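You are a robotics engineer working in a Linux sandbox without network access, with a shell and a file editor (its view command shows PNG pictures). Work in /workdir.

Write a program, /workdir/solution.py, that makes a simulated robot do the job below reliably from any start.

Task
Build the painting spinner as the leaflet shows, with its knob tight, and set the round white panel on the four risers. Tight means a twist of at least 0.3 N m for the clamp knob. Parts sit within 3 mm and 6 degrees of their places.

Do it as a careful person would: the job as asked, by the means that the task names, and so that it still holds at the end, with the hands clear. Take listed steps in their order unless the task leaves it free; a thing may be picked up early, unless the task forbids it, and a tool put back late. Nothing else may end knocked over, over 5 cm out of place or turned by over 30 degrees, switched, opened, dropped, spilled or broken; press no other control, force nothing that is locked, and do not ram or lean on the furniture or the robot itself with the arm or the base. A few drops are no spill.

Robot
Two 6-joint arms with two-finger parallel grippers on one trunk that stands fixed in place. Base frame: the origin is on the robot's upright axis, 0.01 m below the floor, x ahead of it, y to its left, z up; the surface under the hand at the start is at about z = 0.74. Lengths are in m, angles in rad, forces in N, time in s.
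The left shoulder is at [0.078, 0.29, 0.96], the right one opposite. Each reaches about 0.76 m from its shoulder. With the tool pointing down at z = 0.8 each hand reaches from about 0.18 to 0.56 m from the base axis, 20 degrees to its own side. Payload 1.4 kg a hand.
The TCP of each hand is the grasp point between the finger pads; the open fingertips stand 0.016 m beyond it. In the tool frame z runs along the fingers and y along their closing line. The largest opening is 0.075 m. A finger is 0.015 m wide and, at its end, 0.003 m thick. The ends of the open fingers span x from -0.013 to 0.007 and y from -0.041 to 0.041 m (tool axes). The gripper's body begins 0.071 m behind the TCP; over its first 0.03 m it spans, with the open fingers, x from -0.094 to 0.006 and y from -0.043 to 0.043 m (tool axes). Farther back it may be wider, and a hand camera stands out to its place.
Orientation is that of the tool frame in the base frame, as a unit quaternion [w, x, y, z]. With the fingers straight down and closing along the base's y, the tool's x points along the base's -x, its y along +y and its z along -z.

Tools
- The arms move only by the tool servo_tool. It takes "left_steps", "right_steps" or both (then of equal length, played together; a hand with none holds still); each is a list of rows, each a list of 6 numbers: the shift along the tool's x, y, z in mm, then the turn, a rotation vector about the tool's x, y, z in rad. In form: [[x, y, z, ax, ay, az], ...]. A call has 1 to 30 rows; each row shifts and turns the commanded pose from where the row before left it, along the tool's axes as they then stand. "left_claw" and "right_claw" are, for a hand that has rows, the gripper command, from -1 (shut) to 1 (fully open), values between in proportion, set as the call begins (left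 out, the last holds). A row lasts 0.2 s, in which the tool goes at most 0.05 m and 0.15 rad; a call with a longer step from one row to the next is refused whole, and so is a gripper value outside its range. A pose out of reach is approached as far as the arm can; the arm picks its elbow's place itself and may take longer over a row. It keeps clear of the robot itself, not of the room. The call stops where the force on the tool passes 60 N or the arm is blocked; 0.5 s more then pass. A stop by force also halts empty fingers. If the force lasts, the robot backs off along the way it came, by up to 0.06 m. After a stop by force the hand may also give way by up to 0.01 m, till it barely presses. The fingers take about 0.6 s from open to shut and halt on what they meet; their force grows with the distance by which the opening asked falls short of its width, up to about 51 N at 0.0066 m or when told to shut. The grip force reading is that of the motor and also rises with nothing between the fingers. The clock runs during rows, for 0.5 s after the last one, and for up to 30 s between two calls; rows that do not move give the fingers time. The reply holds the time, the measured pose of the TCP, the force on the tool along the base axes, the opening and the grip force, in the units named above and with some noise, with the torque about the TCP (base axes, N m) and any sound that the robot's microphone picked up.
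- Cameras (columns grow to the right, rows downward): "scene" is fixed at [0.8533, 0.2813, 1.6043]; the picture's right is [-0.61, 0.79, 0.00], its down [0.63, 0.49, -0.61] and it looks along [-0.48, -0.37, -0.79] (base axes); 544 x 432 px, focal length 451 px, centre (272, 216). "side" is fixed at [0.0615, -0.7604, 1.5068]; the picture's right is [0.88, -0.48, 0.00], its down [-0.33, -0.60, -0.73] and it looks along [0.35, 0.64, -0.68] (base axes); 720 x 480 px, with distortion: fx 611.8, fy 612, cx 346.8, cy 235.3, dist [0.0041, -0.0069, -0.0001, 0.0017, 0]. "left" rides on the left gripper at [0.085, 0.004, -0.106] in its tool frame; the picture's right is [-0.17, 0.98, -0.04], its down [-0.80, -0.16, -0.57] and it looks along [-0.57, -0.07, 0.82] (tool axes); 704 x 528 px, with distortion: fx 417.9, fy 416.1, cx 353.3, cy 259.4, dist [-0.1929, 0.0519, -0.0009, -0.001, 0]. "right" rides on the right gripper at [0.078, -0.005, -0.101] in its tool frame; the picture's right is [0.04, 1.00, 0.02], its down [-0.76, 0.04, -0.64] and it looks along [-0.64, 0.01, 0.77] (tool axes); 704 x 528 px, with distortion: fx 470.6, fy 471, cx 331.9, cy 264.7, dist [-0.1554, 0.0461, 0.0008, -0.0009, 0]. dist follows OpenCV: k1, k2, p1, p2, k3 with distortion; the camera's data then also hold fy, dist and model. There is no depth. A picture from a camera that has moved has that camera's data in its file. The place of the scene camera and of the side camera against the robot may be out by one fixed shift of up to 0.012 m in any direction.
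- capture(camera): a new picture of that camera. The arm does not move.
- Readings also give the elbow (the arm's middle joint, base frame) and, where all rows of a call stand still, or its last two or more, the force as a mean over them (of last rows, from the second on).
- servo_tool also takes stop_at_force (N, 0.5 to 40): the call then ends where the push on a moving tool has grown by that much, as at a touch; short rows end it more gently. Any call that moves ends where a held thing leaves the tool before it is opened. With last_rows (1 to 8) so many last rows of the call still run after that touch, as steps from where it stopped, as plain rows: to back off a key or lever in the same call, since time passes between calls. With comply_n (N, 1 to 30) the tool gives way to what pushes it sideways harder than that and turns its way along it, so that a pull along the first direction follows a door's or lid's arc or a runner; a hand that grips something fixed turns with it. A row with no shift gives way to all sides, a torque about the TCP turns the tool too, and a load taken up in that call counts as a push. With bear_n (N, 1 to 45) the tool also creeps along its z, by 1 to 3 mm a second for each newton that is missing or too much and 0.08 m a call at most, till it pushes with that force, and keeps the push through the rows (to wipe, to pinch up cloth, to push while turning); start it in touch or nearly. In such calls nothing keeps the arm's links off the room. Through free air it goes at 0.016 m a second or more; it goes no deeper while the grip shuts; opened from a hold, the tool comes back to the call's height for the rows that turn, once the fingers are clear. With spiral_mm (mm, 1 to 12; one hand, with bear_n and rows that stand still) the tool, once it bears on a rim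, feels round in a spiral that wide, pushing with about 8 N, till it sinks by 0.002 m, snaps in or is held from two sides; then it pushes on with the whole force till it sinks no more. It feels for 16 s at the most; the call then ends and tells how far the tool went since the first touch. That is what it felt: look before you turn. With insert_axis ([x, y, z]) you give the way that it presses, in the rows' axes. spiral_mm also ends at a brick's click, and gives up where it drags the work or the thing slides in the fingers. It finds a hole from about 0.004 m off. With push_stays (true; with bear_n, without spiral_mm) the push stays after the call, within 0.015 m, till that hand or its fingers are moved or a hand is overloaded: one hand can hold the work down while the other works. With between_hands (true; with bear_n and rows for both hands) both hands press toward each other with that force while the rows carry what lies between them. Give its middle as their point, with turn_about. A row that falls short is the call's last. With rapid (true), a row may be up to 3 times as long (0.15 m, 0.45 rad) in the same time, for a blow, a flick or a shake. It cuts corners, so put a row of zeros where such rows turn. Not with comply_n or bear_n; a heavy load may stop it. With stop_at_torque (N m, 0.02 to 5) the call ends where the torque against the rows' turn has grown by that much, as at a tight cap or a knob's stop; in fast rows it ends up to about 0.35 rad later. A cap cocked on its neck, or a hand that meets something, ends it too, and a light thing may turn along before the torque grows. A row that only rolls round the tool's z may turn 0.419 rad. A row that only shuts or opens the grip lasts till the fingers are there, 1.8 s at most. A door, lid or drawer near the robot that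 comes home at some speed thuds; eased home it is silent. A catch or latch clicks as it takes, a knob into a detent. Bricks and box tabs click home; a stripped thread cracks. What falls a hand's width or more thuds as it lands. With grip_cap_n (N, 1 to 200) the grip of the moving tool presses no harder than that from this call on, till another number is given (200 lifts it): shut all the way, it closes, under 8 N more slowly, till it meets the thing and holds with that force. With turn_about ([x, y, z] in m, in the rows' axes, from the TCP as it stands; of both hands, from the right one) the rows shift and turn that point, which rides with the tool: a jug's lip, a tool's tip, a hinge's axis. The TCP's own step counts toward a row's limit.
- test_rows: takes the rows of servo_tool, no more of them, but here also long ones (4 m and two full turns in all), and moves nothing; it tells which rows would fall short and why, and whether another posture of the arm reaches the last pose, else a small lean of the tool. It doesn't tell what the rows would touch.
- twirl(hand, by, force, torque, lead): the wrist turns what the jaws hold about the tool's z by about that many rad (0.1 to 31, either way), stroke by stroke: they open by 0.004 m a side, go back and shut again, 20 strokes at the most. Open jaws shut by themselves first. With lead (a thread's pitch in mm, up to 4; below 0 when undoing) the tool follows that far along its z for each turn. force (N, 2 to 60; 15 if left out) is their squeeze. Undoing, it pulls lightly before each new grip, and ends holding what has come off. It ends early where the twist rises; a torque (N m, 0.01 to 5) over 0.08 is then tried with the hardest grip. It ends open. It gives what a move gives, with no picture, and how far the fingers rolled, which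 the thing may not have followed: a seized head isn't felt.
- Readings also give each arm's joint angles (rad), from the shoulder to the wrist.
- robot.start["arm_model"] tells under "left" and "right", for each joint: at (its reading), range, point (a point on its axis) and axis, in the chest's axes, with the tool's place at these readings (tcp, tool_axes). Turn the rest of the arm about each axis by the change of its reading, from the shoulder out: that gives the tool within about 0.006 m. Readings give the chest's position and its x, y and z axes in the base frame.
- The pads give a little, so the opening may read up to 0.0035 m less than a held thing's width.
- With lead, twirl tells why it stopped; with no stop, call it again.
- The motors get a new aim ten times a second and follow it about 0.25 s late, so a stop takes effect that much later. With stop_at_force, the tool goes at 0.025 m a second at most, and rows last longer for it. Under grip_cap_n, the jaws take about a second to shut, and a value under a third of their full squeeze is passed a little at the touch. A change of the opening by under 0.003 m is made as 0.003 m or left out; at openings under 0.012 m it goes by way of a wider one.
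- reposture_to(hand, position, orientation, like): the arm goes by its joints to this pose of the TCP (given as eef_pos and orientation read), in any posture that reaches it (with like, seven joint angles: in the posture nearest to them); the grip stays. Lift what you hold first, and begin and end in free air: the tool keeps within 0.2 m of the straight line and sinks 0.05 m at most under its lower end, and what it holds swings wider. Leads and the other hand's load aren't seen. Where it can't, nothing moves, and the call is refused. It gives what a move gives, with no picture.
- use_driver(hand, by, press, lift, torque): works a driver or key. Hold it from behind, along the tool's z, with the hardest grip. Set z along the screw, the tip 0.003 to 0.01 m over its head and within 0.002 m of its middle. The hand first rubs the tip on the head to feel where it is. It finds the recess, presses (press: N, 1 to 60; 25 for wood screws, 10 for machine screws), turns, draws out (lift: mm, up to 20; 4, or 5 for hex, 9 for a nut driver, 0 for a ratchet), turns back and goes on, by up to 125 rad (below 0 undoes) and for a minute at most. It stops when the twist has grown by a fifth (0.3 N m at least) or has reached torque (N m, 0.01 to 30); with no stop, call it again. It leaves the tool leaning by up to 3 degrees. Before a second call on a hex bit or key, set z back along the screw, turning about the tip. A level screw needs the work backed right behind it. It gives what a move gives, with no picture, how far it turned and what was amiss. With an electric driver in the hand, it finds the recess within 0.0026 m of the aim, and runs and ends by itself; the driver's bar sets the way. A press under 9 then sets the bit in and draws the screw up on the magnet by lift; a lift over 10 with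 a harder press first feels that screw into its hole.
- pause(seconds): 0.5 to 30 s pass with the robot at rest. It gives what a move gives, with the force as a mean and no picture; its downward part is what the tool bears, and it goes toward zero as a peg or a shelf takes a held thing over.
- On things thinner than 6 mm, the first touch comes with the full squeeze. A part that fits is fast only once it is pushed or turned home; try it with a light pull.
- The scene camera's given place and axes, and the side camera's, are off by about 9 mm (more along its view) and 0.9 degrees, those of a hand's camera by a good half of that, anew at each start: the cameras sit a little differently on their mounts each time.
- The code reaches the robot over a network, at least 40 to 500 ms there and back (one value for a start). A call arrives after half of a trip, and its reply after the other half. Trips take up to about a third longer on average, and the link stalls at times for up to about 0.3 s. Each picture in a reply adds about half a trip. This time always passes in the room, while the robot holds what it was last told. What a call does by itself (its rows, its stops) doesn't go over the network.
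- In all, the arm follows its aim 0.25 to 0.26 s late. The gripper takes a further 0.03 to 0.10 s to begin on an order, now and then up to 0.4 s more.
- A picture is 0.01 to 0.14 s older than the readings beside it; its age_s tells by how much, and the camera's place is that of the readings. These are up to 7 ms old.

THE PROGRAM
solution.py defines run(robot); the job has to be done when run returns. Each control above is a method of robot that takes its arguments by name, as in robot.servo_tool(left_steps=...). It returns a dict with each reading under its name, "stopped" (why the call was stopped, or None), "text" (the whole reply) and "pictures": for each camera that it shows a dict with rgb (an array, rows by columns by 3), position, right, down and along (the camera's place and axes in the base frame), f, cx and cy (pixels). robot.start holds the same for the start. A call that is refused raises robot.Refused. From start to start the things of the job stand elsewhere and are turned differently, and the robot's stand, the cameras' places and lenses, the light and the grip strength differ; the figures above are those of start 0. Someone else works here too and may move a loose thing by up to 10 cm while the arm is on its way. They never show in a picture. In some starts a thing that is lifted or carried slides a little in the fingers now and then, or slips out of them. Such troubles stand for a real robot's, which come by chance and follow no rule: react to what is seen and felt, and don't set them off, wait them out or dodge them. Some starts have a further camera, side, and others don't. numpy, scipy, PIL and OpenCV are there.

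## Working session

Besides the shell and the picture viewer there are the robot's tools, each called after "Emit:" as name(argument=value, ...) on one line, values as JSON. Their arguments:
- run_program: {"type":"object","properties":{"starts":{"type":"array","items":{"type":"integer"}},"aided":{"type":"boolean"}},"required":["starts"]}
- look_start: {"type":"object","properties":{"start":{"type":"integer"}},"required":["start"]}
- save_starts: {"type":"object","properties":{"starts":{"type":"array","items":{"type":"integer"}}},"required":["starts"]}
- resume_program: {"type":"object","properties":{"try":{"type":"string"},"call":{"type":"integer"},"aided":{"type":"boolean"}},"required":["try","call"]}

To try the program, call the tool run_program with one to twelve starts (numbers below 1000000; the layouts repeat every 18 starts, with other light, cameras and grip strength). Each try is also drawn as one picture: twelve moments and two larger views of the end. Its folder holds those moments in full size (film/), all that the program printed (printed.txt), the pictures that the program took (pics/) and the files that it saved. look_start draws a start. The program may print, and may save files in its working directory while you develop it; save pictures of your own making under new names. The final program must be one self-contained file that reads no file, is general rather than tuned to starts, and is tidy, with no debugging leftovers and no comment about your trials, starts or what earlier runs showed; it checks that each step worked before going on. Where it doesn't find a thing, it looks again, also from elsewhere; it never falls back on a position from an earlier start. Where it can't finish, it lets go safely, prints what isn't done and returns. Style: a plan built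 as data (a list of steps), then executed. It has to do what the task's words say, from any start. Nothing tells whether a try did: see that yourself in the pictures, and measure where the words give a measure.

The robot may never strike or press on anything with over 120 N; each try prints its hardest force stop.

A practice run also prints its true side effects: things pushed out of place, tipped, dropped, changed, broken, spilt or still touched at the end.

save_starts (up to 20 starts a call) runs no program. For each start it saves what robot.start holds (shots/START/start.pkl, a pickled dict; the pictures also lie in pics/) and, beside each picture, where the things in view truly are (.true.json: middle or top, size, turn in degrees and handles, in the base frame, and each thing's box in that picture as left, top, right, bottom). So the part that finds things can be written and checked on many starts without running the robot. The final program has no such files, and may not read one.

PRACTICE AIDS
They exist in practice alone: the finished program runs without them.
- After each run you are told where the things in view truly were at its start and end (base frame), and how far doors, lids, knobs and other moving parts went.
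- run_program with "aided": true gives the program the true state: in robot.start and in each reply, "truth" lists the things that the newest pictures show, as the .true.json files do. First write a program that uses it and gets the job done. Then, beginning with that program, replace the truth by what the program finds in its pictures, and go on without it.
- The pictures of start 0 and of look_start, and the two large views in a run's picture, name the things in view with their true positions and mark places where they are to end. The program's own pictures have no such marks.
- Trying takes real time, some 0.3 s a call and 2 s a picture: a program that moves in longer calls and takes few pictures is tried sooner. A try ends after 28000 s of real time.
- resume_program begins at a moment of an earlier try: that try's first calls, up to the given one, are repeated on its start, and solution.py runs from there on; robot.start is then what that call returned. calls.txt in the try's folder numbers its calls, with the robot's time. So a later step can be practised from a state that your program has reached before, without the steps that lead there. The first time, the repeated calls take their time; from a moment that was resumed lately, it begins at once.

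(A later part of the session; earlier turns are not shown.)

```bash
cd /workdir && cat src/70_hands.py src/90_run.py
```

```text
# ---------------------------------------------------------------- handling

APPROACH = 45  # length of the straight way to and from a grip
SPREADS = (20, 9)  # by how much the fingers open beyond a part's width, with room and without
EASY = 4  # the cost up to which a plan isn't worth improving


@dataclass
class Carry:
    """Which arm takes a part, by which grip, and to which pose."""
    cost: float = np.inf
    part: Part = None
    arm: Arm = None
    grip: np.ndarray = None
    goal: np.ndarray = None
    action: object = None  # the method that carries out a plan which only prepares for another
    second: object = None  # what the other arm does

    def __lt__(self, other):
        return self.cost < other.cost

    def __bool__(self):
        return bool(self.cost < np.inf)


class Hands(Finder):
    """Takes parts and puts them down."""

    unrest = 0.  # by how much costs are shaken, so that another try goes another way
    random = np.random.default_rng(0)

    # ---- planning

    def strain(self, arm, tools, rise, most_lean=62 * DEG):
        """How awkward these tool poses are, with the ways back and up from them; inf if out of reach."""
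        lean = np.pi - tilt(tools)
        costs, near = np.full(lean.shape, np.inf), lean < most_lean
        near[near] = arm.slack(arm.joints(tools[near])) > -.09
        if near.any():
            read = arm.reading(tools[near])
            slack = np.min([arm.slack(arm.joints(at)) for at in (read, raised(read, rise), backed(read, APPROACH))], axis=0)
            costs[near] = np.where(slack > .05, 3 * ramp(slack, .35, .05) ** 2, np.inf)
        slant = (lean / (50 * DEG)) ** 2 + 2 * ramp(lean, 40 * DEG, 60 * DEG)
        return costs + slant + self.unrest * self.random.random(costs.shape)

    def squeeze(self, arm, part, at, grip):
        """How tight it is round the open hand at a grip (inf if it doesn't fit), and how far it may open."""
        tools = np.concatenate([raised(at @ grip, [3, 13, 28]), backed(raised(at @ grip, 3), [20, APPROACH])])
        room = min(self.room_for(arm.body, tools, [part]).min(), arm.body.distance(carry(inverse(grip), part.shape.skin)).min())
        options = [(np.inf, part.width(grip) + SPREADS[-1])]
        for penalty, spread in enumerate(SPREADS) if room > 4 else ():
            opening = min(part.width(grip) + spread, FULL_OPENING)
            gaps = self.room_at(arm, tools, opening, [part])
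            cost = 2 * penalty + 1.5 * ramp(gaps[0], 4.5, 2) + 3 * ramp(gaps[1:].min(), 12, 2) ** 2
            if gaps.min() > 2:
                options.append((cost + 2 * ramp(room, 30, 4) ** 2, opening))
            if gaps.min() > 2 and cost < 2 or gaps.min() < -4:
                break
        return min(options)

    def hidden(self, arm, part, at, grip):
        """The share of a part that other things hide from the camera as the hand comes to a grip."""
        points, eye = carry(at, part.shape.skin[::5]), place(backed(at @ grip, APPROACH) @ arm.lens)
        return np.any([shape.hides(carry(inverse(where), points), carry(inverse(where), eye[None])[0], -1)
                       for shape, where in self.things([part]) if where[2, 3] > at[2, 3] + 15] or [[False]], axis=0).mean()

    def takings(self, part, at=None, shallow=False):
        """For each arm that can take a part: the arm, its grips and their costs."""
        if at is None and self.holder(part):
            return [(self.holder(part), self.holder(part).grip[None], np.zeros(1))]
        at, (grips, drawbacks), found = part.at if at is None else at, part.grips(shallow), []
        for arm in self.arms:
            costs = drawbacks[:, None] + self.strain(arm, at @ grips, 25) + 4 * np.abs((at @ grips)[..., 2, 1])
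            choices = []
            for row, row_costs in zip(grips, costs):
                index, cost = cheapest(row_costs, lambda i: self.squeeze(arm, part, at, row[i])[0])
                if index:
                    choices.append((row[index], cost + 3 * self.hidden(arm, part, at, row[index])))
            if choices:
                found.append((arm, *map(np.array, zip(*choices))))
        return found if found or shallow or part.kind not in (COLLAR, KNOB) else self.takings(part, at, True)

    def plan(self, part, takings, goals, rise, clear_of=()):
        """The easiest way to lower a part to one of some goals; goals(arm, grips) gives their poses and costs."""
        best = Carry()
        for arm, grips, costs in takings:
            poses, extra = goals(arm, grips)
            poses = np.broadcast_to(poses, (len(poses), *grips.shape))

            def tightness(i, j):
                if any(part.shape.apart(poses[i, j][None], *thing)[0] < 12 for thing in clear_of):
                    return np.inf
                return self.squeeze(arm, part, poses[i, j], grips[j])[0]

            index, cost = cheapest(costs + extra + self.strain(arm, poses @ grips, rise), tightness, 80)
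            if cost < best.cost:
                best = Carry(cost, part, arm, grips[index[1]], poses[index].copy())
        return best

    def plan_to(self, part, seats, rise, takings=None, costs=0.):
        takings = self.takings(part) if takings is None else takings
        return self.plan(part, takings, lambda *_: (seats[:, None], np.reshape(costs, (-1, 1))), rise)

    def free_spots(self, part):
        """Clear spots on the board, those in easy reach of both arms first."""
        spots = carry(self.board, self.scale * grid(np.arange(-135, 120, 15), np.arange(-60, 390, 15), [0]))
        room = np.min([shape.distance(carry(inverse(at), spots + 8 * Z)) for shape, at in self.things([part])[1:]]
                      + [norm(spots - self.on_board(WASHER_PEG), axis=1) - 15], axis=0) - min(part.shape.size, 30)
        reach = np.max([norm((spots - arm.root)[:, :2], axis=1) for arm in self.arms], axis=0)
        chosen = []
        for i in np.argsort(reach + 4 * (45 - room).clip(0) + 2 * (320 - spots[:, 0]).clip(0)):
            if room[i] > 15 and all(norm(spots[i] - other) > 50 for other in chosen):
                chosen.append(spots[i])
        return chosen[:10]

    def plan_aside(self, part, onward=lambda at: 0.):
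        """The easiest way to put a part on a clear spot; onward(pose) tells what it costs to go on from there."""
        def goals(arm, grips):
            yaw, pitch = grid(heading(spot - arm.root) + span(105, 15) * DEG, span(56, 8) * DEG).T
            poses = pointing(yaw, pitch)[:, None] @ inverse(grips)
            poses[..., :3, 3] = spot
            poses, lean = part.resting(poses, spot[2]), np.abs(tilt(poses) - lie)
            drop = (spot[2] + .5 - carry(poses @ grips, FINGER[1:3])[..., 2].min(-1)).clip(0, 10)
            poses = raised(poses, drop)
            corners = carry(inverse(self.board) @ poses, part.shape.corners) / self.scale
            fine = (((corners > BOARD_LOW - 15) & (corners < BOARD_HIGH + 15))[..., :2].all((-1, -2))
                    & (carry(poses @ grips, arm.body.corners)[..., 2].min(-1) > spot[2] + 2) & (lean < part.steady_lean()))
            averted = np.abs(wrap(heading(poses[..., :3, 2]) - heading(arm.root - spot)))
            return poses, np.where(fine, drop + lean / (5 * DEG) + np.sin(lie) * (4 + 2 * averted), np.inf)

        best, takings = Carry(), self.takings(part)
        for tried, spot in enumerate(self.free_spots(part)):
            for lie in part.lies():
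                plan = self.plan(part, takings, goals, 25, self.things([part])[1:])
                if plan < best:
                    cost = plan.cost + 1 + onward(part.settled(plan.goal, spot[2]))
                    best = min(best, replace(plan, cost=cost, action=self.set_aside))
            if best and tried >= 2:
                break
        return best

    def plan_drag(self, part):
        """The easiest way to draw a part along under the shut fingertips, to where it can be taken."""
        if self.holder(part) or abs(part.at[2, 2]) < .99:
            return Carry()
        distance, direction = grid((20, 45, 90), heading(self.board[:3, 0]) + np.arange(8) * 45 * DEG).T
        goals = pose(distance[:, None] * level(direction)) @ part.at
        tools = pointing(*grid(np.arange(24) * 15 * DEG, span(48, 8) * DEG).T) @ pose(-PAD)
        tools = pose(place(part.at)) @ raised(tools, part.height / 2 - carry(tools, FINGER[1:3])[..., 2].min(1))
        grips, plans = inverse(part.at) @ tools, [Carry()]
        for goal in goals[self.board_shape.distance(carry(inverse(self.board), place(goals))) < 50]:
            way = nudged(raised(part.at, 3), np.linspace(0, 1, 6)[:, None] * gap(goal, part.at))
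            if goal[0, 3] > 230 and self.room_for(part.shape, way, [part]).min() > -1.5:
                onward = min((costs.min() for *_, costs in self.takings(part, goal)), default=np.inf)
                for arm in self.arms if onward < np.inf else ():
                    index, cost = cheapest(self.strain(arm, way[[0, -1], None] @ grips, 35).max(0), lambda i: (
                        0 if self.room_at(arm, way @ grips[i], 0, [part]).min() > 5 else np.inf))
                    if index:
                        plans.append(Carry(cost + onward + 8, part, arm, grips[index], goal, self.drag))
        return min(plans)

    def plan_pass(self, part, seats):
        """How one hand can pass a part to the other, so that it is then the right way up for these seats."""
        poses = pose(self.random.uniform((300, -80, 170), (450, 80, 290), (2500, 3)) + self.board[2, 3] * Z,
                     Rotation.from_quat(self.random.normal(size=(2500, 4))).as_rotvec())
        poses = poses[(self.room_for(part.shape, poses, [part]) > 30) & (part.shape.apart(poses, self.TRUNK, np.eye(4)) > 20)]
        wanted = part.grips()[0].reshape(-1, 4, 4)
        wanted = wanted[tilt(seats[0] @ wanted) > 130 * DEG]
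        best = Carry()
        for giver, grips, costs in self.takings(part):
            taker = self.other(giver)
            giving = costs + self.strain(giver, poses[:, None] @ grips, 0, 100 * DEG)
            taking = (in_batches(lambda some: self.strain(taker, some[:, None] @ wanted, 0, 100 * DEG), poses)
                      + self.strain(taker, seats[:, None] @ wanted, 45).min(0).clip(0, 5))
            side_by_side = norm(place(grips)[:, None] - place(wanted), axis=2) > 80
            rows = np.argsort(giving.min(1) + taking.min(1))[:60]

            def tightness(row, i, j):
                at = poses[rows[row]]
                tools = backed(at @ wanted[j], [0, APPROACH])
                hand, q = taker.hand(part.width(wanted[j]) + SPREADS[0]), taker.joints(taker.reading(tools))
                room = min(self.room_between(taker, q, [], at @ grips[i]).min(),
                           hand.apart(tools, giver.hand(45), at @ grips[i]).min(),
                           self.room_at(giver, (at @ grips[i])[None], 45, [part])[0])
                return 3 * ramp(room, 40, 15) + self.squeeze(taker, part, at, wanted[j])[0] if room > 15 else np.inf

            index, cost = cheapest(giving[rows, :, None] + taking[rows, None] + np.where(side_by_side, 0, np.inf), tightness, 400)
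            if cost < best.cost:
                taking = Carry(cost, part, taker, wanted[index[2]], poses[rows[index[0]]])
                best = Carry(cost, part, giver, grips[index[1]], taking.goal, self.turn_over, taking)
        return best

    # ---- doing

    def holder(self, part):
        return next((arm for arm in self.arms if arm.load is part), None)

    def sight_load(self, arm, views):
        """Note how the part sits in the fingers, where it may have slid or swung; one picture tells its distance poorly."""
        part, expected = arm.load, arm.load_at
        if not arm.holds():
            raise Trouble(f"the {part.kind.name} is not between the fingers")
        swings = about(place(arm.at @ pose(PAD)), np.outer(span(24, 3) * DEG, arm.at[:3, 1])) @ expected
        slid = scan(views, part.shape, swings, grid(span(12, 1), [0], span(12, 1)) @ arm.at[:3, :3].T)
        found = best_fit(views, part.shape, [expected, slid[0], *swings[[6, 7, 9, 10]]],
                         leeway([2, .8, 2], [.8, 3, .8], arm.at), self.things(), (10, 6, 4, 3, 2, 1.5))
        trace_fit("held", views, part, found, arm.at[:3, :3].T @ gap(found.at, expected).reshape(2, 3).T * [1, 1 / DEG])  # dev
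        if found.score > .27:
            change, ray = gap(found.at, expected)[:3], unit(place(expected) - place(views[0].at))
            along, likely = dot(change, ray), .7 + 1.5 * norm(np.cross(change, ray)) if found.witnesses < 2 else np.inf
            arm.grip = inverse(pose((np.clip(along, -likely, likely) - along) * ray) @ found.at) @ arm.at
        return found.score > .27

    def watch(self, arm, tools):
        """Bring the free hand's camera to where it sees this hand's load from the side, clear of these tool poses."""
        watcher, middle = self.other(arm), place(arm.load_at)
        skin = carry(inverse(arm.grip), arm.load.shape.skin)

        def drawback(tool):
            q, eye = watcher.joints(watcher.reading(tool))[None], place(tool @ watcher.lens)
            if any(self.room_between(watcher, q, [(watcher.hand(), tool[None])], at)[0] < 30 for at in tools):
                return np.inf
            between = heading(middle - eye) - heading(middle - place(arm.at @ arm.lens))
            hidden = arm.hand().hides(skin, carry(inverse(arm.at), eye[None])[0], 3).mean()
            return 1.5 / ((1 - hidden) * np.sin(between) ** 2 + .05)

        watcher.open(FULL_OPENING)
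        self.face(watcher, middle - 15 * Z, 290 + arm.load.shape.size / 2, 0, 10, drawback)

    def approach(self, part, arm, grip, opening):
        """Bring the fingers near a part, after a last look at it."""
        self.park(self.other(arm))
        arm.open(max(opening, 50))
        self.travel(arm, backed(part.at @ grip, APPROACH))
        self.refresh(part, self.look(arm))
        arm.open(opening)
        arm.glide(backed(part.at @ grip, 25))

    def reach_for(self, part, arm, grip):
        """Bring the open fingers round a part."""
        self.approach(part, arm, grip, self.squeeze(arm, part, part.at, grip)[1])
        arm.glide(raised(part.at @ grip, 3))
        arm.settle(part.at @ grip, 1)

    def refresh(self, part, view):
        if not self.confirm(part, [view], part.at):
            part.lost = True
            raise Trouble(f"the {part.kind.name} is not where it was")

    def close_on(self, part, arm, grip):
        arm.open(0)
        trace("gripped", arm.opening, part.width(grip), gap(part.at @ grip, arm.at))  # dev
        if not arm.holds(part.width(grip)):
            part.lost = not self.holder(part)
            raise Trouble(f"the fingers missed the {part.kind.name}")
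        arm.load, arm.grip_is_bad = part, False
        arm.grip = grip @ twist(untwist(inverse(part.at @ grip) @ arm.at) * [1, 0, 1, 0, 1, 0])

    def take(self, plan):
        """Grip a part and lift it, unless it is in the hand already."""
        part, arm, grip = plan.part, plan.arm, plan.grip
        trace("take", part.kind.name, arm.side, plan.cost, "lean", 180 - tilt(part.at @ grip) / DEG, 180 - tilt(plan.goal @ grip) / DEG)  # dev
        if arm.load is part:
            return
        self.reach_for(part, arm, grip)
        self.close_on(part, arm, grip)
        arm.glide(raised(arm.at, self.lift_for(part)), 8)
        self.sight_load(arm, [self.look(arm, at_load=True)])

    def let_go(self, arm, rise=35):
        """Ease off, open the fingers and lift the hand clear."""
        part, tool = arm.load, arm.at
        part.at, arm.load = arm.load_at, None
        if norm(place(arm.aim) - place(arm.read)) > 3:
            arm.push(tool)
        arm.open(self.squeeze(arm, part, part.at, arm.grip)[1])
        arm.glide(raised(tool, rise))

    def set_aside(self, plan):
        """Put a part on the board, and see how it has come to lie."""
        part, arm = plan.part, plan.arm
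        self.take(plan)
        tool = plan.goal @ plan.grip
        self.park(self.other(arm))
        self.travel(arm, raised(tool, 25))
        self.sight_load(arm, [self.look(arm, at_load=True)])
        tool = part.resting(tool @ inverse(arm.grip), self.board[2, 3]) @ arm.grip
        arm.glide(raised(tool, 7))
        arm.sink(tool, 1)
        self.let_go(arm)
        settled = part.settled(part.at, self.board[2, 3])
        if abs(tilt(settled) - tilt(part.at)) > 14 * DEG or not self.confirm(part, [self.look(arm)], settled):
            self.search(part)

    def drag(self, plan):
        """Draw a part along under the shut fingertips, and see where it has got to."""
        part, arm = plan.part, plan.arm
        self.approach(part, arm, plan.grip, 0)
        arm.settle(raised(part.at @ plan.grip, 5), 1)
        arm.sink(part.at @ plan.grip, -4)
        arm.sweep(lambda share: pose(share * (place(plan.goal) - place(part.at))) @ arm.aim, 4)
        arm.glide(raised(arm.at, 35))
        self.search(part)

    def turn_over(self, giving):
        """Turn a part the right way up by passing it from one hand to the other."""
        taking = giving.second
        part, giver, taker = giving.part, giving.arm, taking.arm
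        self.take(giving)
        self.park(taker)
        self.travel(giver, giving.goal @ giver.grip)
        taker.open(part.width(taking.grip) + SPREADS[0])
        self.travel(taker, backed(giver.load_at @ taking.grip, APPROACH))
        views, expected = [self.look(taker, at_load=True)], giver.load_at
        guess = scan(views, part.shape, [expected], grid(*[span(8, 1)] * 3))[0]
        found = best_fit(views, part.shape, [expected, guess], leeway(4, 1.5), (), (14, 10, 6, 4, 3, 2))
        trace_fit("passed", views, part, found, gap(found.at, expected) * [1, 1, 1, 57, 57, 57])  # dev
        part.at = found.at if found.score > .3 else expected
        taker.glide(backed(part.at @ taking.grip, 25))
        taker.settle(part.at @ taking.grip, 1)
        self.close_on(part, taker, taking.grip)
        giver.load = None
        giver.open(giver.opening + SPREADS[0])
        giver.glide(backed(giver.at, APPROACH))
        self.park(giver)
        self.sight_load(taker, [self.look(taker, at_load=True)])

    def lift_for(self, part):
        """How far a part has to be lifted straight to come free."""
        lifts = np.arange(25, 90, 10)
        free = self.room_for(part.shape, raised(part.at, lifts), [part]) > 6
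        return lifts[free.argmax()]

    def withdraw(self, arm):
        """Lift the hand out of whatever is round it, and park the arm."""
        if arm.load or self.room_at(arm, arm.at[None])[0] < 20:
            ways = np.concatenate([raised(arm.at, [75, 50]), backed(arm.at, [50]), raised(arm.at, [25])])
            room = np.minimum(self.room_at(arm, ways), 10) + 100 * np.minimum(arm.slack(arm.joints(arm.reading(ways))), .02) / .02
            if room.max() > 90:
                arm.glide(ways[room.argmax()])
        self.park(arm)


# ---------------------------------------------------------------- the job

PLAN = [
    ("find the parts", Builder.take_stock),
    ("put the spacer collar on the spindle", Builder.fit_part, COLLAR),
    ("put the ball bearing on the collar", Builder.fit_part, BEARING),
    ("put the drip shield on the bearing", Builder.fit_part, SHIELD),
    ("put the hub on the spindle", Builder.fit_part, HUB),
    ("lay an arm in the hub, notch up", Builder.fit_part, ARM),
    ("lay the other arm across it, notch down", Builder.fit_part, ARM),
    ("put the washer on the stud", Builder.fit_part, WASHER),
    ("screw the clamp knob tight", Builder.screw_on_knob),
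    *[(f"set riser {number} in its arm's middle hole", Builder.fit_part, RISER) for number in (1, 2, 3, 4)],
    ("lay the panel on the risers", Builder.lay_panel),
]
ATTEMPTS = 6


def carry_out(builder, words, action, *arguments):
    """Do one step, trying again after trouble; tells whether it was done."""
    builder.unrest = 0.
    for attempt in range(ATTEMPTS):
        try:
            if attempt:
                builder.recover()
            action(builder, *arguments)
            return True
        except (Trouble, builder.robot.Refused) as trouble:
            trace("TROUBLE", words, trouble, [f.name for f in _tb.extract_tb(trouble.__traceback__)][1:])  # dev
            checkpoint(builder, "trouble")  # dev
            print(f"Could not yet {words}: {trouble}")
    return False


def run(robot):
    robot = _Robot(robot)  # dev
    if STATE: return resume(robot)  # dev
    builder, steps = Builder(robot), list(PLAN)
    while steps and carry_out(builder, *steps[0]):
        steps.pop(0)
        builder.done = len(PLAN) - len(steps); checkpoint(builder, PLAN[builder.done - 1][0])  # dev
    builder.finish()
    print("Not done: " + "; ".join(step[0] for step in steps) if steps else "The spinner is built.")
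```

```bash
cd /workdir && sed -n 290,335p src/80_build.py; cat src/60_bench.py
```

```text
    def insert(self, arm, goal):
        """Lower the held part onto its spindle or into its hole, feeling round where it doesn't go in at once."""
        part = arm.load
        seat, notched = SEATS[part.kind], part.kind is ARM and goal[2, 2] < 0
        rim = (seat.rim - 7 * notched) * self.scale
        low = 5.5 if notched else seat.short + 1.5
        entered = max(rim - seat.give - 9, low + 1.5)
        self.hover(arm, goal, rim)
        for attempt, offset in enumerate(FEELING):
            goal = self.line_up(arm, goal)
            tool = pose(offset) @ goal @ arm.grip
            arm.descend(tool, rim + 4)
            trace("hover", gap(arm.at, tool)[:3], rim, true_of(part.kind.name.split()[-1], goal), true_of("foot"))  # dev
            for _ in range(3):
                arm.sink(tool, low, rim - 1)
                stuck = arm.height_over(tool)
                if stuck < low + 1.5:
                    break
                trace("blocked", gap(arm.at, tool)[:3], true_of(part.kind.name.split()[-1], goal), true_of("foot"))  # dev
                if attempt or stuck < rim - 3:
                    arm.wiggle(place(goal), 2.5, 3 * DEG * (part.kind is ARM))
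                    trace("wiggled", gap(arm.at, tool)[:3], arm.force, true_of(part.kind.name.split()[-1], goal), true_of("foot"))  # dev
                if arm.height_over(tool) > stuck - 2:
                    break
            if arm.height_over(tool) < entered:
                goal = self.mesh(arm, goal) if notched else goal
                self.let_go(arm, max(rim + 15, 35))
                return goal
            arm.glide(raised(tool, rim + 20))
        arm.grip_is_bad = True
        raise Trouble(f"the {part.kind.name} doesn't go in")

    def mesh(self, arm, goal):
        """Work the upper arm into the lower one's notch. Where it catches, it may swing in the fingers, so look too."""
        for aside in ((0, 4), (0, -4), (3, 5), (-3, -5), (3, -5), (-3, 5), (0, 6), (0, -6)):
            if arm.sink(goal @ arm.grip, .5):
                goal = self.line_up(arm, goal)
                trace("meshed?", gap(arm.load_at, goal) * [1, 1, 1, 57, 57, 57], true_of("arm", arm.load_at))  # dev
                if gap(arm.load_at, goal)[2] < 3:
                    break
            arm.hop(goal @ arm.grip, goal[:3, :2] @ aside)
            trace("hopped", aside, gap(arm.at, goal @ arm.grip)[:3], arm.force, true_of("arm", arm.load_at), true_of("foot"))  # dev
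        return goal

    def check_seated(self, part, seat):


# ---------------------------------------------------------------- the bench

# First looks: a point on the board, the camera's distance, and the tool's yaw and pitch.
SURVEY = {
    "right": ((-20, 0, 380, 0, 0), (-20, -120, 330, 50, -10), (0, -280, 350, 0, 0), (-20, -60, 300, -50, 10),
              (0, 0, 300, 0, 20), (0, 40, 280, 40, -10), (0, 160, 320, -20, 0), (0, 0, 280, -20, -20)),
    "left": ((-20, 100, 400, 0, 0), (0, 60, 320, -40, 10), (0, 120, 320, 50, 10), (0, 0, 330, 0, 20),
             (-110, 220, 300, 0, -10), (90, 250, 300, 0, -10), (90, 420, 300, -40, -10), (-110, 420, 300, -60, -10),
             (30, 480, 340, -80, -10), (-40, 470, 340, 0, -10)),
}


class Bench:
    """Where everything is, and how to move and look about among it."""

    TRUNK = trunk_shape()
    HAND_WOBBLE = leeway(.5, .15)  # what the arms' error model leaves unexplained
    BOARD_DOUBT = np.array([60, 60, 20, 1e-5, 1e-5, .2, .05])  # of its pose and the kit's scale

    def __init__(self, robot):
        self.robot = robot
        self.arms = [Arm(robot, side) for side in ("right", "left")]
        self.parts, self.sightings = [], []
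        self.surveyed = False
        self.put_board(pose((480, -120, 750)), .96)

    def put_board(self, at, scale):
        """Note the board's pose. The foot may slide, so it is a landmark only in the survey."""
        self.board, self.scale = at, scale
        self.board_shape = self.landmarks = board_shape().finished(scale)
        self.room_shape = room_shape(scale, clutter=0 if self.surveyed else 110)
        if not self.surveyed:
            self.landmarks = board_shape().join(foot_shape(), np.eye(4)).finished(scale)

    def on_board(self, point):
        return carry(self.board, self.scale * np.array([point], float))[0]

    def other(self, arm):
        return self.arms[arm is self.arms[0]]

    def things(self, without=()):
        """Shape and pose of the board and of the parts that lie about."""
        held = [arm.load for arm in self.arms]
        return [(self.board_shape, self.board)] + [
            (part.shape, part.at) for part in self.parts
            if not part.lost and part not in held and part not in without]

    def in_sight(self, without=()):
        """Shape and pose of all that may hide a thing from a camera, the hands apart."""
        return self.things(without) + [
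            (arm.load.shape, arm.load_at) for arm in self.arms if arm.load and arm.load not in without]

    # ---- moving

    def room_for(self, shape, poses, without=()):
        things = self.things(without) + [(self.room_shape, self.board)]
        return np.min([shape.apart(poses, *thing) for thing in things], axis=0)

    def room_at(self, arm, tools, opening=None, without=()):
        """The gap round the hand and the wrist at these tool poses."""
        hand, read = arm.hand(opening), arm.reading(tools)
        wrist = carry(tools @ inverse(read), arm.bones(arm.joints(read))[:, -3:])
        gaps = [shape.distance(carry(inverse(at), wrist)).min(1) - 42
                for shape, at in self.things() + [(self.room_shape, self.board)]]
        return np.min(gaps + [self.room_for(hand, tools, without), hand.apart(read, self.TRUNK, np.eye(4))], axis=0)

    def room_between(self, arm, q, shapes, other_at=None):
        """The gap to the other arm, for these joint angles and what the arm carries there."""
        other = self.other(arm)
        other_at = other.at if other_at is None else other_at
        own, theirs = arm.bones(q), other.bones(other.joints(other.reading(other_at)))
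        gaps = [norm(own[:, :, None] - theirs, axis=3).min((1, 2)) - 105,
                other.hand().distance(carry(inverse(other_at), own)).min(1) - 55]
        for shape, poses in shapes:
            gaps.append(shape.apart(poses, other.hand(), other_at, 50.) - 10)
            gaps.append(shape.distance(carry(inverse(poses), theirs)).min(1) - 55)
            if other.load:
                gaps.append(shape.apart(poses, other.load.shape, other_at @ inverse(other.grip)))
        return np.min(gaps, axis=0)

    def room_along(self, arm, start, goal):
        """The gap round the arm and its load on the way between two postures."""
        q = np.linspace(start, goal, 3 + int(np.abs((goal - start) * [30, 30, 25, 15, 15, 9]).max()))
        tools = nudged(arm.truly(arm.forward(q)), arm.trim)
        shapes = [(arm.hand(), tools)]
        if arm.load:
            shapes.append((arm.load.shape, tools @ inverse(arm.grip)))
        gaps = [self.room_at(arm, tools), self.room_between(arm, q, shapes)]
        return np.min(gaps + [self.room_for(*shape) for shape in shapes[1:]], axis=0)

    def retreats(self, arm, read):
        """A posture, and postures higher up and nearer the shoulder that lead away from it."""
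        inward = -level(heading(place(read) - arm.root))
        shifts = np.array([up * Z + back * inward for up, back in ((50, 0), (60, 50), (120, 30), (150, 110))])
        q, higher = arm.joints(read), arm.joints(pose(shifts) @ read)
        tucked = np.r_[q[0], self.parked(arm)[1:5], q[5]]
        reared = q - np.outer((10 * DEG, 22 * DEG), arm.signs[1] * np.eye(6)[1])
        return [q, *higher[arm.slack(higher) > .03], *reared, tucked]

    def parked(self, arm):
        yaw = np.sign(arm.root[1]) * 10 * DEG
        return arm.joints(pose(arm.root + 250 * level(yaw) + 70 * Z) @ pointing(yaw, 10 * DEG))

    def route(self, arm, read):
        """The shortest chain of postures to a reading that keeps well clear, or at least clear."""
        starts, ends = self.retreats(arm, arm.aim), self.retreats(arm, read)
        chains = [np.array([starts[0], a, b, ends[0]]) for a, b in product(starts, ends) if arm.slack(ends[0]) > 0]
        chains.sort(key=lambda chain: np.sqrt(norm(np.diff(chain, axis=0), axis=1)).sum())
        known = {}

        def clear(a, b):
            if (*a, *b) not in known:
                known[(*a, *b)] = self.room_along(arm, a, b)
            gaps = known[(*a, *b)]
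            needed, rise = margin, 4 * np.arange(len(gaps)) - 2
            if np.array_equal(a, starts[0]):
                needed = np.minimum(needed, gaps[0] + rise)
            if np.array_equal(b, ends[0]):
                needed = np.minimum(needed, gaps[-1] + rise[::-1])
            return (gaps >= needed).all()

        for margin, chain in product((22, 12, 5), chains):
            chain = chain[np.r_[True, np.diff(chain, axis=0).any(1)]]
            if all(clear(a, b) for a, b in zip(chain, chain[1:])):
                return chain[1:]
        raise NoWay(f"the {arm.side} arm has no clear way")

    def travel(self, arm, goal):
        """Bring the tool to a pose, round whatever is in the way."""
        for q in self.route(arm, arm.reading(goal)):
            arm.swing(q)
        arm.allow_for_lag()

    def park(self, arm):
        goal = arm.truly(arm.forward(self.parked(arm)))
        if norm(place(goal) - place(arm.at)) > 20:
            self.travel(arm, goal)

    # ---- looking

    def face(self, arm, point, distance, yaw=0, pitch=0, drawback=lambda tool: 0):
        """Turn a camera to a point, as nearly as wished as there is reach and room; yaw and pitch are in degrees."""
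        choices = grid(span(80, 20) * DEG, np.arange(-30, 41, 10) * DEG, distance * np.array([1, 1.2, 1.5, 2]))
        sight = unit(FINGER[2] + 8 * X - place(arm.lens))
        tools = (pose(point) @ pointing(heading(point - arm.root) + choices[:, 0], choices[:, 1])
                 @ pose(-place(arm.lens) - choices[:, 2:] * sight))
        costs = 3 * norm((choices - [yaw * DEG, pitch * DEG, distance]) * [1, 2, 1.5 / distance], axis=1)
        q = arm.joints(arm.reading(tools))
        costs[arm.slack(q) < .08] = np.inf
        extra = cache(lambda i: drawback(tools[i]) if self.room_along(arm, q[i], q[i]).min() >= 22 else np.inf)
        for _ in range(6):
            index, _ = cheapest(costs, extra, len(q))
            if index:
                with suppress(NoWay):
                    return self.travel(arm, tools[index])
                costs[index] = np.inf
        raise NoWay(f"the {arm.side} arm can't get a view")

    def look_at(self, arm, point, *how):
        self.face(arm, point, *how)
        return self.look(arm)

    def look(self, arm, at_load=False):
        """Take a picture, and learn from the board in it where the hand truly is."""
        view = arm.picture()
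        arm.trim = np.zeros(6)
        view.at = arm.at @ arm.lens
        for each in self.arms:
            view.mask(each.hand(), each.at)
            if each.load and not at_load:
                view.mask(each.load.shape, each.load_at)
        view.arm, view.read = arm, arm.read
        self.register(view)
        return view

    def fit_board(self, view, sway, others):
        """The board's pose in a picture, sought the more widely the less the arm is known and the worse it fits."""
        known = sum(sighting[0] is view.arm for sighting in self.sightings) >= 5
        freedom = sway @ leeway(3, .9) if known else sway @ leeway(12, 4) if self.sightings else leeway(22, [3, 3, 7])
        fits = [fit([view], self.landmarks, self.board, freedom, (*wide, 4, 3, 2, 1.5), others) for wide in ((), (14, 10, 7))]
        if not known or max(found.score for found in fits) < .45:
            guess = spot_board(view, self.board, self.scale, freedom)
            fits.append(fit([view], self.landmarks, guess, freedom, (6, 4, 3, 2, 1.5), others, self.board if known else guess))
        return max(fits, key=lambda found: found.score - .02 * norm(np.linalg.solve(freedom, gap(found.at, self.board))))

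    def register(self, view):
        """Fit the board to a picture, and let that correct the arm's errors."""
        arm, others = view.arm, self.things()[1:]
        tool = view.at @ inverse(arm.lens)
        if arm.load:
            others.append((arm.load.shape, tool @ inverse(arm.grip)))
        found = self.fit_board(view, lever(tool, self.board), others)
        trim = np.zeros(6)
        if found.score > .4 and found.count > 30:
            certainty, wobble = found.certainty / 4, lever(tool, self.board) @ self.HAND_WOBBLE
            weight = np.linalg.solve(np.eye(6) + certainty @ wobble @ wobble.T, certainty)
            seen = untwist(inverse(view.at) @ found.at) / np.r_[[self.scale] * 3, 1, 1, 1]
            self.sightings.append((arm, view.read, seen, np.linalg.cholesky(weight + 1e-6 * np.eye(6))))
            self.calibrate()
            shown = arm.truly(view.read) @ arm.lens @ pose(seen[:3] * self.scale, seen[3:])
            trim = self.HAND_WOBBLE @ wobble.T @ weight @ gap(self.board, shown)
        arm.trim = trim
        view.at = nudged(arm.truly(view.read), trim) @ arm.lens
        trace_view(self, view, found, gap(view.at @ inverse(arm.lens), tool))  # dev

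    def calibrate(self):
        """Find the arms' errors, the board's pose and the kit's scale that explain all sightings."""
        count = len(Arm.ERROR_SIZE)
        sizes = np.r_[Arm.ERROR_SIZE, Arm.ERROR_SIZE, self.BOARD_DOUBT * (1e-4 if self.surveyed else 1)]
        values = np.r_[self.arms[0].errors, self.arms[1].errors, np.zeros(7)] / sizes
        for rounds in range(3):
            trials = (values + np.vstack([0 * values, 1e-3 * np.eye(len(values))]))[:, None] * sizes
            boards, scales, misses = nudged(self.board, trials[..., -7:-1]), self.scale + trials[..., -1:], []
            for index, arm in enumerate(self.arms):
                own = [sighting[1:] for sighting in self.sightings if sighting[0] is arm]
                if own:
                    read, seen, root = map(np.array, zip(*own))
                    shown = (arm.truly(read, trials[..., index * count:(index + 1) * count])
                             @ arm.lens @ pose(seen[:, :3] * scales, seen[:, 3:]))
                    misses.append(np.einsum("tni,nij->tnj", gap(boards, shown), root))
            misses = np.concatenate(misses, 1)
            if rounds:
                misses /= np.sqrt(1 + dot(misses[0], misses[0]) / 25)[:, None]
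            misses = misses.reshape(len(trials), -1)
            slopes = (misses[1:] - misses[0]) / 1e-3
            values = values - np.linalg.solve(slopes @ slopes.T + np.eye(len(values)), slopes @ misses[0] + values)
        self.arms[0].errors, self.arms[1].errors, change = np.split(values * sizes, [count, 2 * count])
        self.put_board(nudged(self.board, change[:6]), self.scale + change[6])

    def find_board(self):
        """Place the board roughly by its blue foot, in the first pictures or in further ones."""
        views = [View(picture) for picture in self.robot.start["pictures"].values()]
        for arm in self.arms:
            self.park(arm)
        for inward in (15, 35, 55, 0):
            spot, merit = spot_foot(views, place(self.board)[2])
            if merit > 1.4:
                return self.put_board(pose(spot), self.scale)
            for arm in self.arms:
                q = self.parked(arm)
                arm.swing(q - np.sign(arm.root[1]) * inward * DEG * np.eye(6)[0])
                views.append(arm.picture())
                arm.swing(q)
        raise Trouble("the spinner's foot is not to be seen")

    def look_round(self):
        """Pictures of the whole table from many sides."""
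        views = []
        for arm in self.arms:
            self.park(self.other(arm))
            for x, y, *how in SURVEY[arm.side]:
                views.append(self.look_at(arm, self.on_board((x, y, 0)), *how))
        return views

    def nearer_arm(self, point):
        return min(self.arms, key=lambda arm: norm(point - arm.root) + 1000 * (arm.load is not None))

    def look_from_sides(self, point, distance, pitch=0):
        """Pictures of a point from three sides."""
        arm = self.nearer_arm(point)
        self.park(self.other(arm))
        arm.open(FULL_OPENING)
        return [self.look_at(arm, point, distance, yaw, pitch) for yaw in (-40, 0, 40)]

    def survey(self):
        """Look over the table, and calibrate the arms by that."""
        self.find_board()
        views = self.look_round()
        for view in views:
            self.sightings = [sighting for sighting in self.sightings if sighting[1] is not view.read]
            view.at = view.arm.truly(view.read) @ view.arm.lens
            self.register(view)
        for arm in self.arms:
            arm.trim = np.zeros(6)
            if sum(sighting[0] is arm for sighting in self.sightings) < 5:
                raise Trouble(f"the {arm.side} camera doesn't make out the board")
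        self.surveyed = True
        self.put_board(self.board, self.scale)
        return views
```

```bash
cd /workdir && cat src/40_vision.py src/50_arm.py
```

```text
# ---------------------------------------------------------------- vision

def packed(image):
    """An image in whole 128ths, which halves the memory that it takes."""
    return np.rint(image * 128).astype(np.int16)


def unpacked(image):
    return image / np.float32(128) if image.dtype == np.int16 else image


def sample(image, pixels):
    """The image's values between its pixels."""
    flat = pixels.reshape(-1, 2).astype(np.float32)
    rows = np.resize(flat, (len(flat) // 1024 + 1, 1024, 2))
    values = unpacked(cv2.remap(image, rows, None, cv2.INTER_LINEAR))
    return values.reshape(-1, *image.shape[2:])[:len(flat)].reshape(pixels.shape[:-1] + image.shape[2:])


def in_batches(function, items):
    return np.concatenate([function(items[first:first + 500]) for first in range(0, len(items), 500)])


def blur(image, sigma):
    return cv2.GaussianBlur(image, (0, 0), sigma)


def ramp(values, zero, one):
    return np.clip((values - zero) / (one - zero), 0, 1)


class View:
    """A picture, and the pose of the camera that took it."""

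    def __init__(self, picture):
        self.focal = np.array([picture["f"], picture.get("fy", picture["f"])])
        self.centre = np.array([picture["cx"], picture["cy"]])
        self.dist = np.array(picture.get("dist", np.zeros(5)), float)
        at = pose(np.array(picture["position"]) * 1000)
        at[:3, :3] = np.array([picture["right"], picture["down"], picture["along"]]).T
        self.at = twist(untwist(at))
        image = blur(np.asarray(picture["rgb"], np.float32), .7)
        self.clear = np.zeros(image.shape[:2], np.uint8)
        self.clear[4:-4, 4:-4] = 255
        across, down = (cv2.Sobel(image, -1, *order) / 8 for order in ((1, 0), (0, 1)))
        a, b, c = dot(across, across), dot(across, down), dot(down, down)
        self.grain = float(np.sqrt(8 * np.percentile(a + c, 30) + 4))
        crest = cv2.dilate(a + c, np.ones((3, 3))) + self.grain ** 2
        slants = np.dstack([a - c, 2 * b]) / crest[..., None]
        self.colours, self.slants, self.soft_slants = packed(image), packed(slants), packed(blur(slants, 1.3))
        self.arm = self.read = self.tints = None

    @property
    def image(self):
        return unpacked(self.colours)

    def pixels(self, points):
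        """Where points in the camera's frame show."""
        flat = np.clip(points[..., :2] / np.maximum(points[..., 2:], 1), -1.6, 1.6)
        square = dot(flat, flat)[..., None]
        k1, k2, p1, p2 = self.dist[:4]
        bent = (flat * (1 + square * (k1 + k2 * square)) + (square + 2 * flat ** 2) * [p2, p1]
                + 2 * flat[..., :1] * flat[..., 1:] * [p1, p2])
        return bent * self.focal + self.centre

    def project(self, points):
        return self.pixels(carry(inverse(self.at), points))

    def shows(self, pixels):
        return sample(self.clear, pixels) > 252

    def clear_of(self, solids, margin=3):
        """Which pixels are left when these convex solids are masked out."""
        covered = np.zeros_like(self.clear)
        shares = np.linspace(0, 1, 7)[:, None, None, None]
        for corners in solids:
            points = carry(inverse(self.at), corners)
            if points[:, 2].min() < 150:
                points = (points + shares * (points[:, None] - points)).reshape(-1, 3)
            points = points[points[:, 2] > 25]
            if len(points) > 2:
                cv2.fillConvexPoly(covered, cv2.convexHull(self.pixels(points).round().astype(np.int32)), 255)
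        return self.clear & ~cv2.dilate(covered, np.ones((3, 3)), iterations=margin)

    def mask(self, shape, at):
        self.clear = self.clear_of(carry(at, corners) for corners in shape.solids)

    def outline(self, shape, at, others=()):
        """The shape's edge points in sight, their pixels and the edges' normals there."""
        eye = place(self.at)[None]
        points, runs = shape.outline(carry(inverse(at), eye)[0])
        world = carry(at, points)
        pixels = self.project(world)
        seen = self.shows(pixels)
        for other, where in others:
            sight = unit(world - eye)
            near = seen & (norm(np.cross(sight, place(where) - eye), axis=1) < other.size + 2)
            if near.any():
                back = inverse(where)
                seen[near] = ~other.hides(carry(back, world[near] - 3 * sight[near]), carry(back, eye)[0], .5)
        runs = unit(self.project(carry(at, points[seen] + .1 * runs[seen])) - pixels[seen])
        return points[seen], pixels[seen], runs[:, ::-1] * [1, -1]

    def edges(self, pixels, normals, reach):
        """The nearest edge along each normal, and how distinct it is (0 to 1)."""
        offsets = span(reach + 1, .5)
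        line = pixels[:, None] + offsets[:, None] * normals[:, None]
        aside = normals[:, None, ::-1] * [1, -1]
        colours = sum(sample(self.colours, line + step * aside) for step in (-1, 0, 1)) / 3
        change, offsets = norm(colours[:, 2:] - colours[:, :-2], axis=2), offsets[2:-2]
        before, here, after = change[:, :-2], change[:, 1:-1], change[:, 2:]
        distinct = here ** 2 / (here ** 2 + self.grain ** 2)
        merit = (here > before) * (here >= after) * here / (here + 2 * self.grain) * np.exp(-(offsets / reach) ** 2)
        best = np.arange(len(pixels)), merit.argmax(1)
        offset = offsets[best[1]] + .25 * (before - after)[best] / np.minimum((before - 2 * here + after)[best], -1e-6)
        found = merit[best] > 0
        return pixels + np.where(found, offset, 0)[:, None] * normals, found * distinct[best]

    def agreement(self, pixels, normals, slants=None):
        """How well the picture's edges run as these do, from -1 to 1."""
        doubled = np.c_[normals[:, 0] ** 2 - normals[:, 1] ** 2, 2 * normals[:, 0] * normals[:, 1]]
        return np.einsum("...ij,ij->...i", sample(self.slants if slants is None else slants, pixels), doubled)


def leeway(shifts, turns, frame=np.eye(4)):
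    """How far a pose may be off along and about (degrees) a frame's axes."""
    return np.kron(np.eye(2), frame[:3, :3]) * np.r_[np.ones(3) * shifts, np.ones(3) * turns * DEG]


def lever(pivot, at):
    """Turns a nudge of one pose into the nudge of another that is fixed to it."""
    matrix = np.eye(6)
    matrix[:3, 3:] = np.cross(np.eye(3), place(at) - place(pivot)).T
    return matrix


@dataclass
class Fit:
    at: np.ndarray
    score: float  # mean agreement of the edges in sight
    count: int  # number of edge points in sight
    witnesses: int  # number of pictures that agree
    certainty: np.ndarray  # information on a nudge of the pose

    @property
    def evidence(self):
        """The score, less what a few points may reach by chance."""
        return self.score - 2.5 / np.sqrt(self.count + 1)


def fit(views, shape, at, freedom, reaches=(3, 2, 1.5, 1.5), others=(), expected=None):
    """Pull a shape's edges onto the pictures' edges, within some freedom of the expected pose."""
    expected = at if expected is None else expected
    prior = np.linalg.inv(freedom @ freedom.T + 1e-10 * np.eye(6))
    small = np.array([.01] * 3 + [1e-4] * 3)
    for reach in reaches:
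        matches = []
        for view in views:
            points, pixels, normals = view.outline(shape, at, others)
            matches.append((view, points, normals, *view.edges(pixels, normals, reach)))
        for _ in range(3):
            trials = nudged(at, np.vstack([np.zeros(6), np.diag(small)]))
            certainty, pull = np.zeros((6, 6)), prior @ gap(expected, at)
            for view, points, normals, found, distinct in matches:
                misses = dot(view.project(carry(trials, points)) - found, normals)
                slopes = (misses[1:] - misses[0]) / small[:, None]
                weighted = slopes * distinct / (1 + (misses[0] * 2.5 / reach) ** 2) ** 2
                certainty += weighted @ slopes.T
                pull -= weighted @ misses[0]
            at = nudged(at, np.linalg.solve(certainty + prior, pull))
    marks = [view.agreement(*view.outline(shape, at, others)[1:]) for view in views]
    count, witnesses = sum(map(len, marks)), sum(mark.sum() > .2 * len(mark) + 8 for mark in marks)
    return Fit(at, float(sum(map(np.sum, marks)) / (count + 5)), count, witnesses, certainty)


def best_fit(views, shape, guesses, freedom, others=(), reaches=(6, 4, 3, 2, 1.5)):
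    """The best of the fits that start from several guesses; the first guess is preferred a little."""
    fits = [fit(views, shape, guess, freedom, reaches, others) for guess in guesses]
    return max(fits, key=lambda found: found.evidence + .02 * (found is fits[0]))


def scan(views, shape, poses, shifts, others=()):
    """Each pose under the shift that suits the pictures best, the best first."""
    results = []
    for at in poses:
        total, count = np.zeros(len(shifts)), 20
        for view in views:
            _, pixels, normals = view.outline(shape, at, others)
            moves = view.project(place(at) + shifts) - view.project(place(at)[None])
            total += in_batches(
                lambda some: view.agreement(pixels[::2] + some[:, None], normals[::2], view.soft_slants).sum(1), moves)
            count += len(pixels) / 2
        results.append((total.max() / count, pose(shifts[total.argmax()]) @ at))
    return [at for _, at in sorted(results, key=lambda result: -result[0])]


def blueness(view):
    image = view.image
    return (image[..., 2] - image[..., 0]) / (image.sum(2) + 12)


def spot_foot(views, height):
    """The likeliest place of the blue foot, and how much it stands out."""
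    spots = grid(np.arange(250, 750, 8), np.arange(-450, 350, 8), [height])
    ring = level(np.arange(12) * np.pi / 6)
    merit = np.zeros(len(spots))
    for view in views:
        inner, outer = (view.project(spots[:, None] + radius * ring) for radius in (40, 105))
        blue = blueness(view)
        step = sample(blue, inner) - np.percentile(sample(blue, outer), 75, axis=1)[:, None]
        merit += (np.clip(step / .15, -1, 1) * view.shows(inner)).mean(1).clip(0)
    return spots[merit.argmax()], merit.max()


def spot_board(view, at, scale, freedom):
    """The board's rough pose by its colours: bluer than the table, and less blue than its foot."""
    share = np.linspace(0, 1, 30)[:, None]
    top = grid(*zip(BOARD_LOW[:2], BOARD_HIGH[:2]), [0])[[0, 1, 3, 2]]
    sides = list(zip(top, np.roll(top, -1, 0)))
    ring = level(np.arange(50) * np.pi / 25)
    rim = scale * np.vstack([a + share * (b - a) for a, b in sides] + [FOOT_RADIUS * ring + 6 * Z])
    out = np.vstack([np.cross(Z, unit(b - a)) + 0 * share for a, b in sides] + [ring])
    blue, random = blur(blueness(view), 1.5), np.random.default_rng(0)
    mean, spread = np.zeros(6), np.eye(6)
    for apart in np.geomspace(30, 3, 12):
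        draws = random.multivariate_normal(mean, spread, 500)
        poses = nudged(at, draws @ freedom.T)
        inner, outer = (view.project(carry(poses, rim + sign * apart * out)) for sign in (-1, 1))
        step = np.tanh((sample(blue, inner) - sample(blue, outer)) / .08)
        merit = (step * (view.shows(inner) & view.shows(outer))).sum(1) - .3 * dot(draws, draws)
        best = draws[np.argsort(-merit)[:50]]
        mean, spread = best.mean(0), .75 * np.cov(best.T) + .25 * spread
    return nudged(at, freedom @ mean)


def fit_fingers(view, opening, tool):
    """The camera's pose on its gripper, from the outline of the fingers."""
    shape = hand_shape(opening)
    shape.faces = []
    shifts = grid(span(12, 1), span(12, 1), span(20, 1)) @ view.at[:3, :3].T
    points, _, normals = view.outline(shape, tool)
    dark = cv2.erode(view.image.max(2), np.ones((5, 5))) < 100
    points, slants = carry(tool, points[::2]), blur(unpacked(view.slants) * dark[..., None], 2)
    merit = in_batches(
        lambda some: view.agreement(view.project(points + some[:, None]), normals[::2], slants).sum(1), shifts)
    found = fit([view], shape, pose(shifts[merit.argmax()]) @ tool, leeway(5, .5), (5, 4, 3, 2, 2, 1.5))
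    return inverse(found.at) @ view.at


# ---------------------------------------------------------------- arms

def eased(count):
    """Shares of a way that starts and ends softly."""
    return (1 - np.cos(np.pi * np.arange(1, count + 1) / count))[:, None] / 2


def pointing(yaw, pitch):
    """The tool's turn with its fingers down, pitched forward and then yawed."""
    yaw, pitch = np.asarray(yaw)[..., None], np.asarray(pitch)[..., None]
    return pose(turn=yaw * Z) @ pose(turn=(np.pi - pitch) * Y)


def rows_between(poses):
    return untwist(inverse(poses[:-1]) @ poses[1:])


class Arm(Kinematics):
    """One arm with its gripper and camera. Its goals are true poses of the tool."""

    def __init__(self, robot, side):
        super().__init__(robot.start, side)
        self.robot, self.side = robot, side
        self.note(robot.start)
        self.aim = self.read
        self.trim = np.zeros(6)  # what the last picture showed beyond the known errors
        self.load = self.grip = None  # the part in the fingers, and the tool's pose in its frame
        self.grip_is_bad = False
        self.lens = fit_fingers(self.picture(), self.opening, self.read)
        self.body, self.hands = body_shape(50).finished(), {}

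    @property
    def at(self):
        return nudged(self.truly(self.read), self.trim)

    def reading(self, goal):
        return self.reading_for(nudged(goal, -self.trim))

    def hand(self, opening=None):
        opening = round(self.opening if opening is None else opening)
        if opening not in self.hands:
            self.hands[opening] = hand_shape(opening)
        return self.hands[opening]

    def bones(self, q):
        """Points along the links, from the elbow to the gripper's body."""
        tool, points, _ = self.chain(q)
        forearm = np.linspace(points[..., 2, :], points[..., 3, :], 6, axis=-2)
        return np.concatenate([forearm, points[..., 4:5, :], carry(tool, self.knuckle)], -2)

    def picture(self):
        return View(self.robot.capture(camera=self.side)["pictures"][self.side])

    def note(self, reply):
        turn = Rotation.from_quat(np.roll(reply[f"{self.side}_orientation"], -1)).as_rotvec()
        self.read = pose(np.array(reply[f"{self.side}_eef_pos"]) * 1000, turn)
        self.opening = reply[f"{self.side}_width"] * 1000
        self.force, self.moment = (np.array(reply[f"{self.side}_{name}"]) for name in ("ft_force", "moment"))
        self.reply = reply  # dev

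    def send(self, aims, **options):
        """Lead the motors through these readings."""
        for chunk in np.split(aims, range(30, len(aims), 30)):
            rows = rows_between(np.concatenate([self.aim[None], chunk])).tolist()
            reply = self.robot.servo_tool(**{f"{self.side}_steps": rows}, **options)
            self.note(reply)
            short = any("out of reach" in name for name in reply)
            self.aim = self.read if short or reply["stopped"] else chunk[-1]
            if reply["stopped"] or norm(gap(chunk[-1], self.aim) * [1, 1, 1, 100, 100, 100]) > 12:
                raise Trouble(f"the {self.side} arm stopped short: {reply['stopped'] or 'out of reach'}")

    def sweep(self, way, pace):
        """Follow a way, given as a function of its share, with at most this many mm a row."""
        rows = rows_between(way(np.vstack([[0], eased(20)])))
        longest = max(norm(rows[:, :3], axis=1).max() / pace, norm(rows[:, 3:], axis=1).max() / .135)
        self.send(way(eased(max(2, int(20 * longest) + 1))))

    def allow_for_lag(self, shares=.7):
        """In free air, take what the arm falls short of its aim as something to make up for."""
        self.aim = nudged(self.aim, shares * gap(self.read, self.aim))

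    def swing(self, goal, pace=42):
        """Go to these joint angles, or as near as the joints' ends allow."""
        start, goal = self.joints(self.aim), np.clip(goal, *(self.limits + [.02, -.02]).T)
        self.sweep(lambda share: self.forward(start + share * (goal - start)), pace)

    def push(self, goal, pace=6):
        """Go straight toward a pose, where something may be in the way."""
        start, step = self.aim, gap(self.reading(goal), self.aim)
        self.sweep(lambda share: nudged(start, share * step), pace)

    def glide(self, goal, pace=15):
        """Go straight to a pose through free air."""
        self.push(goal, pace)
        if norm(place(goal) - place(self.at)) > 14:
            self.push(self.at)
            raise Trouble(f"the {self.side} hand met something")
        self.allow_for_lag()

    def settle(self, goal, tolerance=.7, upright=.6):
        """Come closely to a pose; a miss in height counts less."""
        for _ in range(6):
            miss = gap(goal, self.at)
            if norm(miss[:3] * [1, 1, upright]) < tolerance and norm(miss[3:]) < (tolerance + .3) * DEG:
                break
            self.glide(goal)
            if norm(self.force) > 25:
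                raise Trouble(f"the {self.side} hand met something")

    def circle(self, start, middle, angle, press=0):
        """Turn from a pose about an upright axis."""
        self.sweep(lambda share: self.reading(self.pressing(about(middle, share * angle * Z) @ start, press)), 20)

    def height_over(self, goal):
        return self.at[2, 3] - goal[2, 3]

    def descend(self, goal, height):
        """Come down to a height over a pose in short steps, so that the joints' friction stays the same."""
        for over in height + np.array([10, 6, 3, 0]):
            self.glide(raised(goal, over))
            if self.force[2] > 9 and self.height_over(goal) > over + 3:
                self.grip_is_bad = True
                raise Trouble(f"the {self.load.kind.name} met something too early")
        for _ in range(2):
            if norm(gap(goal, self.at)[:2]) > .7:
                self.glide(raised(goal, height))

    def sink(self, goal, height, guided=-np.inf):
        """Lower the tool to a height over a pose, or till it bears on something; tells whether it got there.

        Below the height from which the load is guided, the tool goes faster and gives way sideways.
        """
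        aim, unloaded = self.height_over(goal) + self.aim[2, 3] - self.read[2, 3], min(self.force[2], 2)
        aside = np.zeros(3)
        while self.height_over(goal) > height:
            over = self.height_over(goal)
            lag, push = over - aim, self.force[2] - unloaded
            if lag > 8 or lag > 4 and push > 7:
                return False
            aim -= np.clip(over - height + 1, 2.5, 10 if over < guided - 8 and lag < 3 else 3.5)
            if over < guided:
                aside[:2] += .3 * self.force[:2] * ramp(norm(self.force[:2]), 1.5, 4)
            press = min(over - aim, max(push - 2, 0) * .8) if lag > 1.5 else 0
            self.push(self.pressing(pose(aside) @ raised(goal, aim + press), press))
            trace("  sink", aim, press, gap(self.at, goal)[:3], self.force)  # dev
        return True

    def wiggle(self, middle, radius, angle=0.):
        """Feel round in widening circles, with a lighter push and turning to and fro about a point."""
        phases, relief = np.linspace(0, 4 * np.pi, 17)[1:, None], max(self.read[2, 3] - self.aim[2, 3] - 3.5, 0)
        shifts = radius * np.sqrt(phases / phases[-1]) * level(phases[:, 0]) + relief * Z
        aims = pose(shifts) @ about(middle, angle * np.sin(1.5 * phases) * Z) @ self.aim
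        self.send(np.concatenate([aims, self.aim[None]]))

    def hop(self, goal, aside):
        """Drag to one side, lift a little, and come down over a pose from the other side."""
        self.send(pose(np.outer((.7, 1.2), aside)) @ self.aim)
        for across, up in ((1.2, 9), (-1, 10), (-1, 3), (0, 3)):
            self.push(pose(across * aside + up * Z) @ goal, 4)

    def open(self, opening):
        """Set the fingers to an opening; 0 grips."""
        claw = float(np.clip(2 * opening / FULL_OPENING - 1, -1, 1))
        if opening == 0 or abs(min(opening, FULL_OPENING) - self.opening) > 2:
            self.send(np.array([self.aim] * 3), **{f"{self.side}_claw": claw})

    def holds(self, width=None):
        """Whether the shut fingers have something between them, of this width if one is given."""
        return self.opening > .7 and (width is None or -4.5 < self.opening - width < 2)

    @property
    def load_at(self):
        return self.at @ inverse(self.grip)
```

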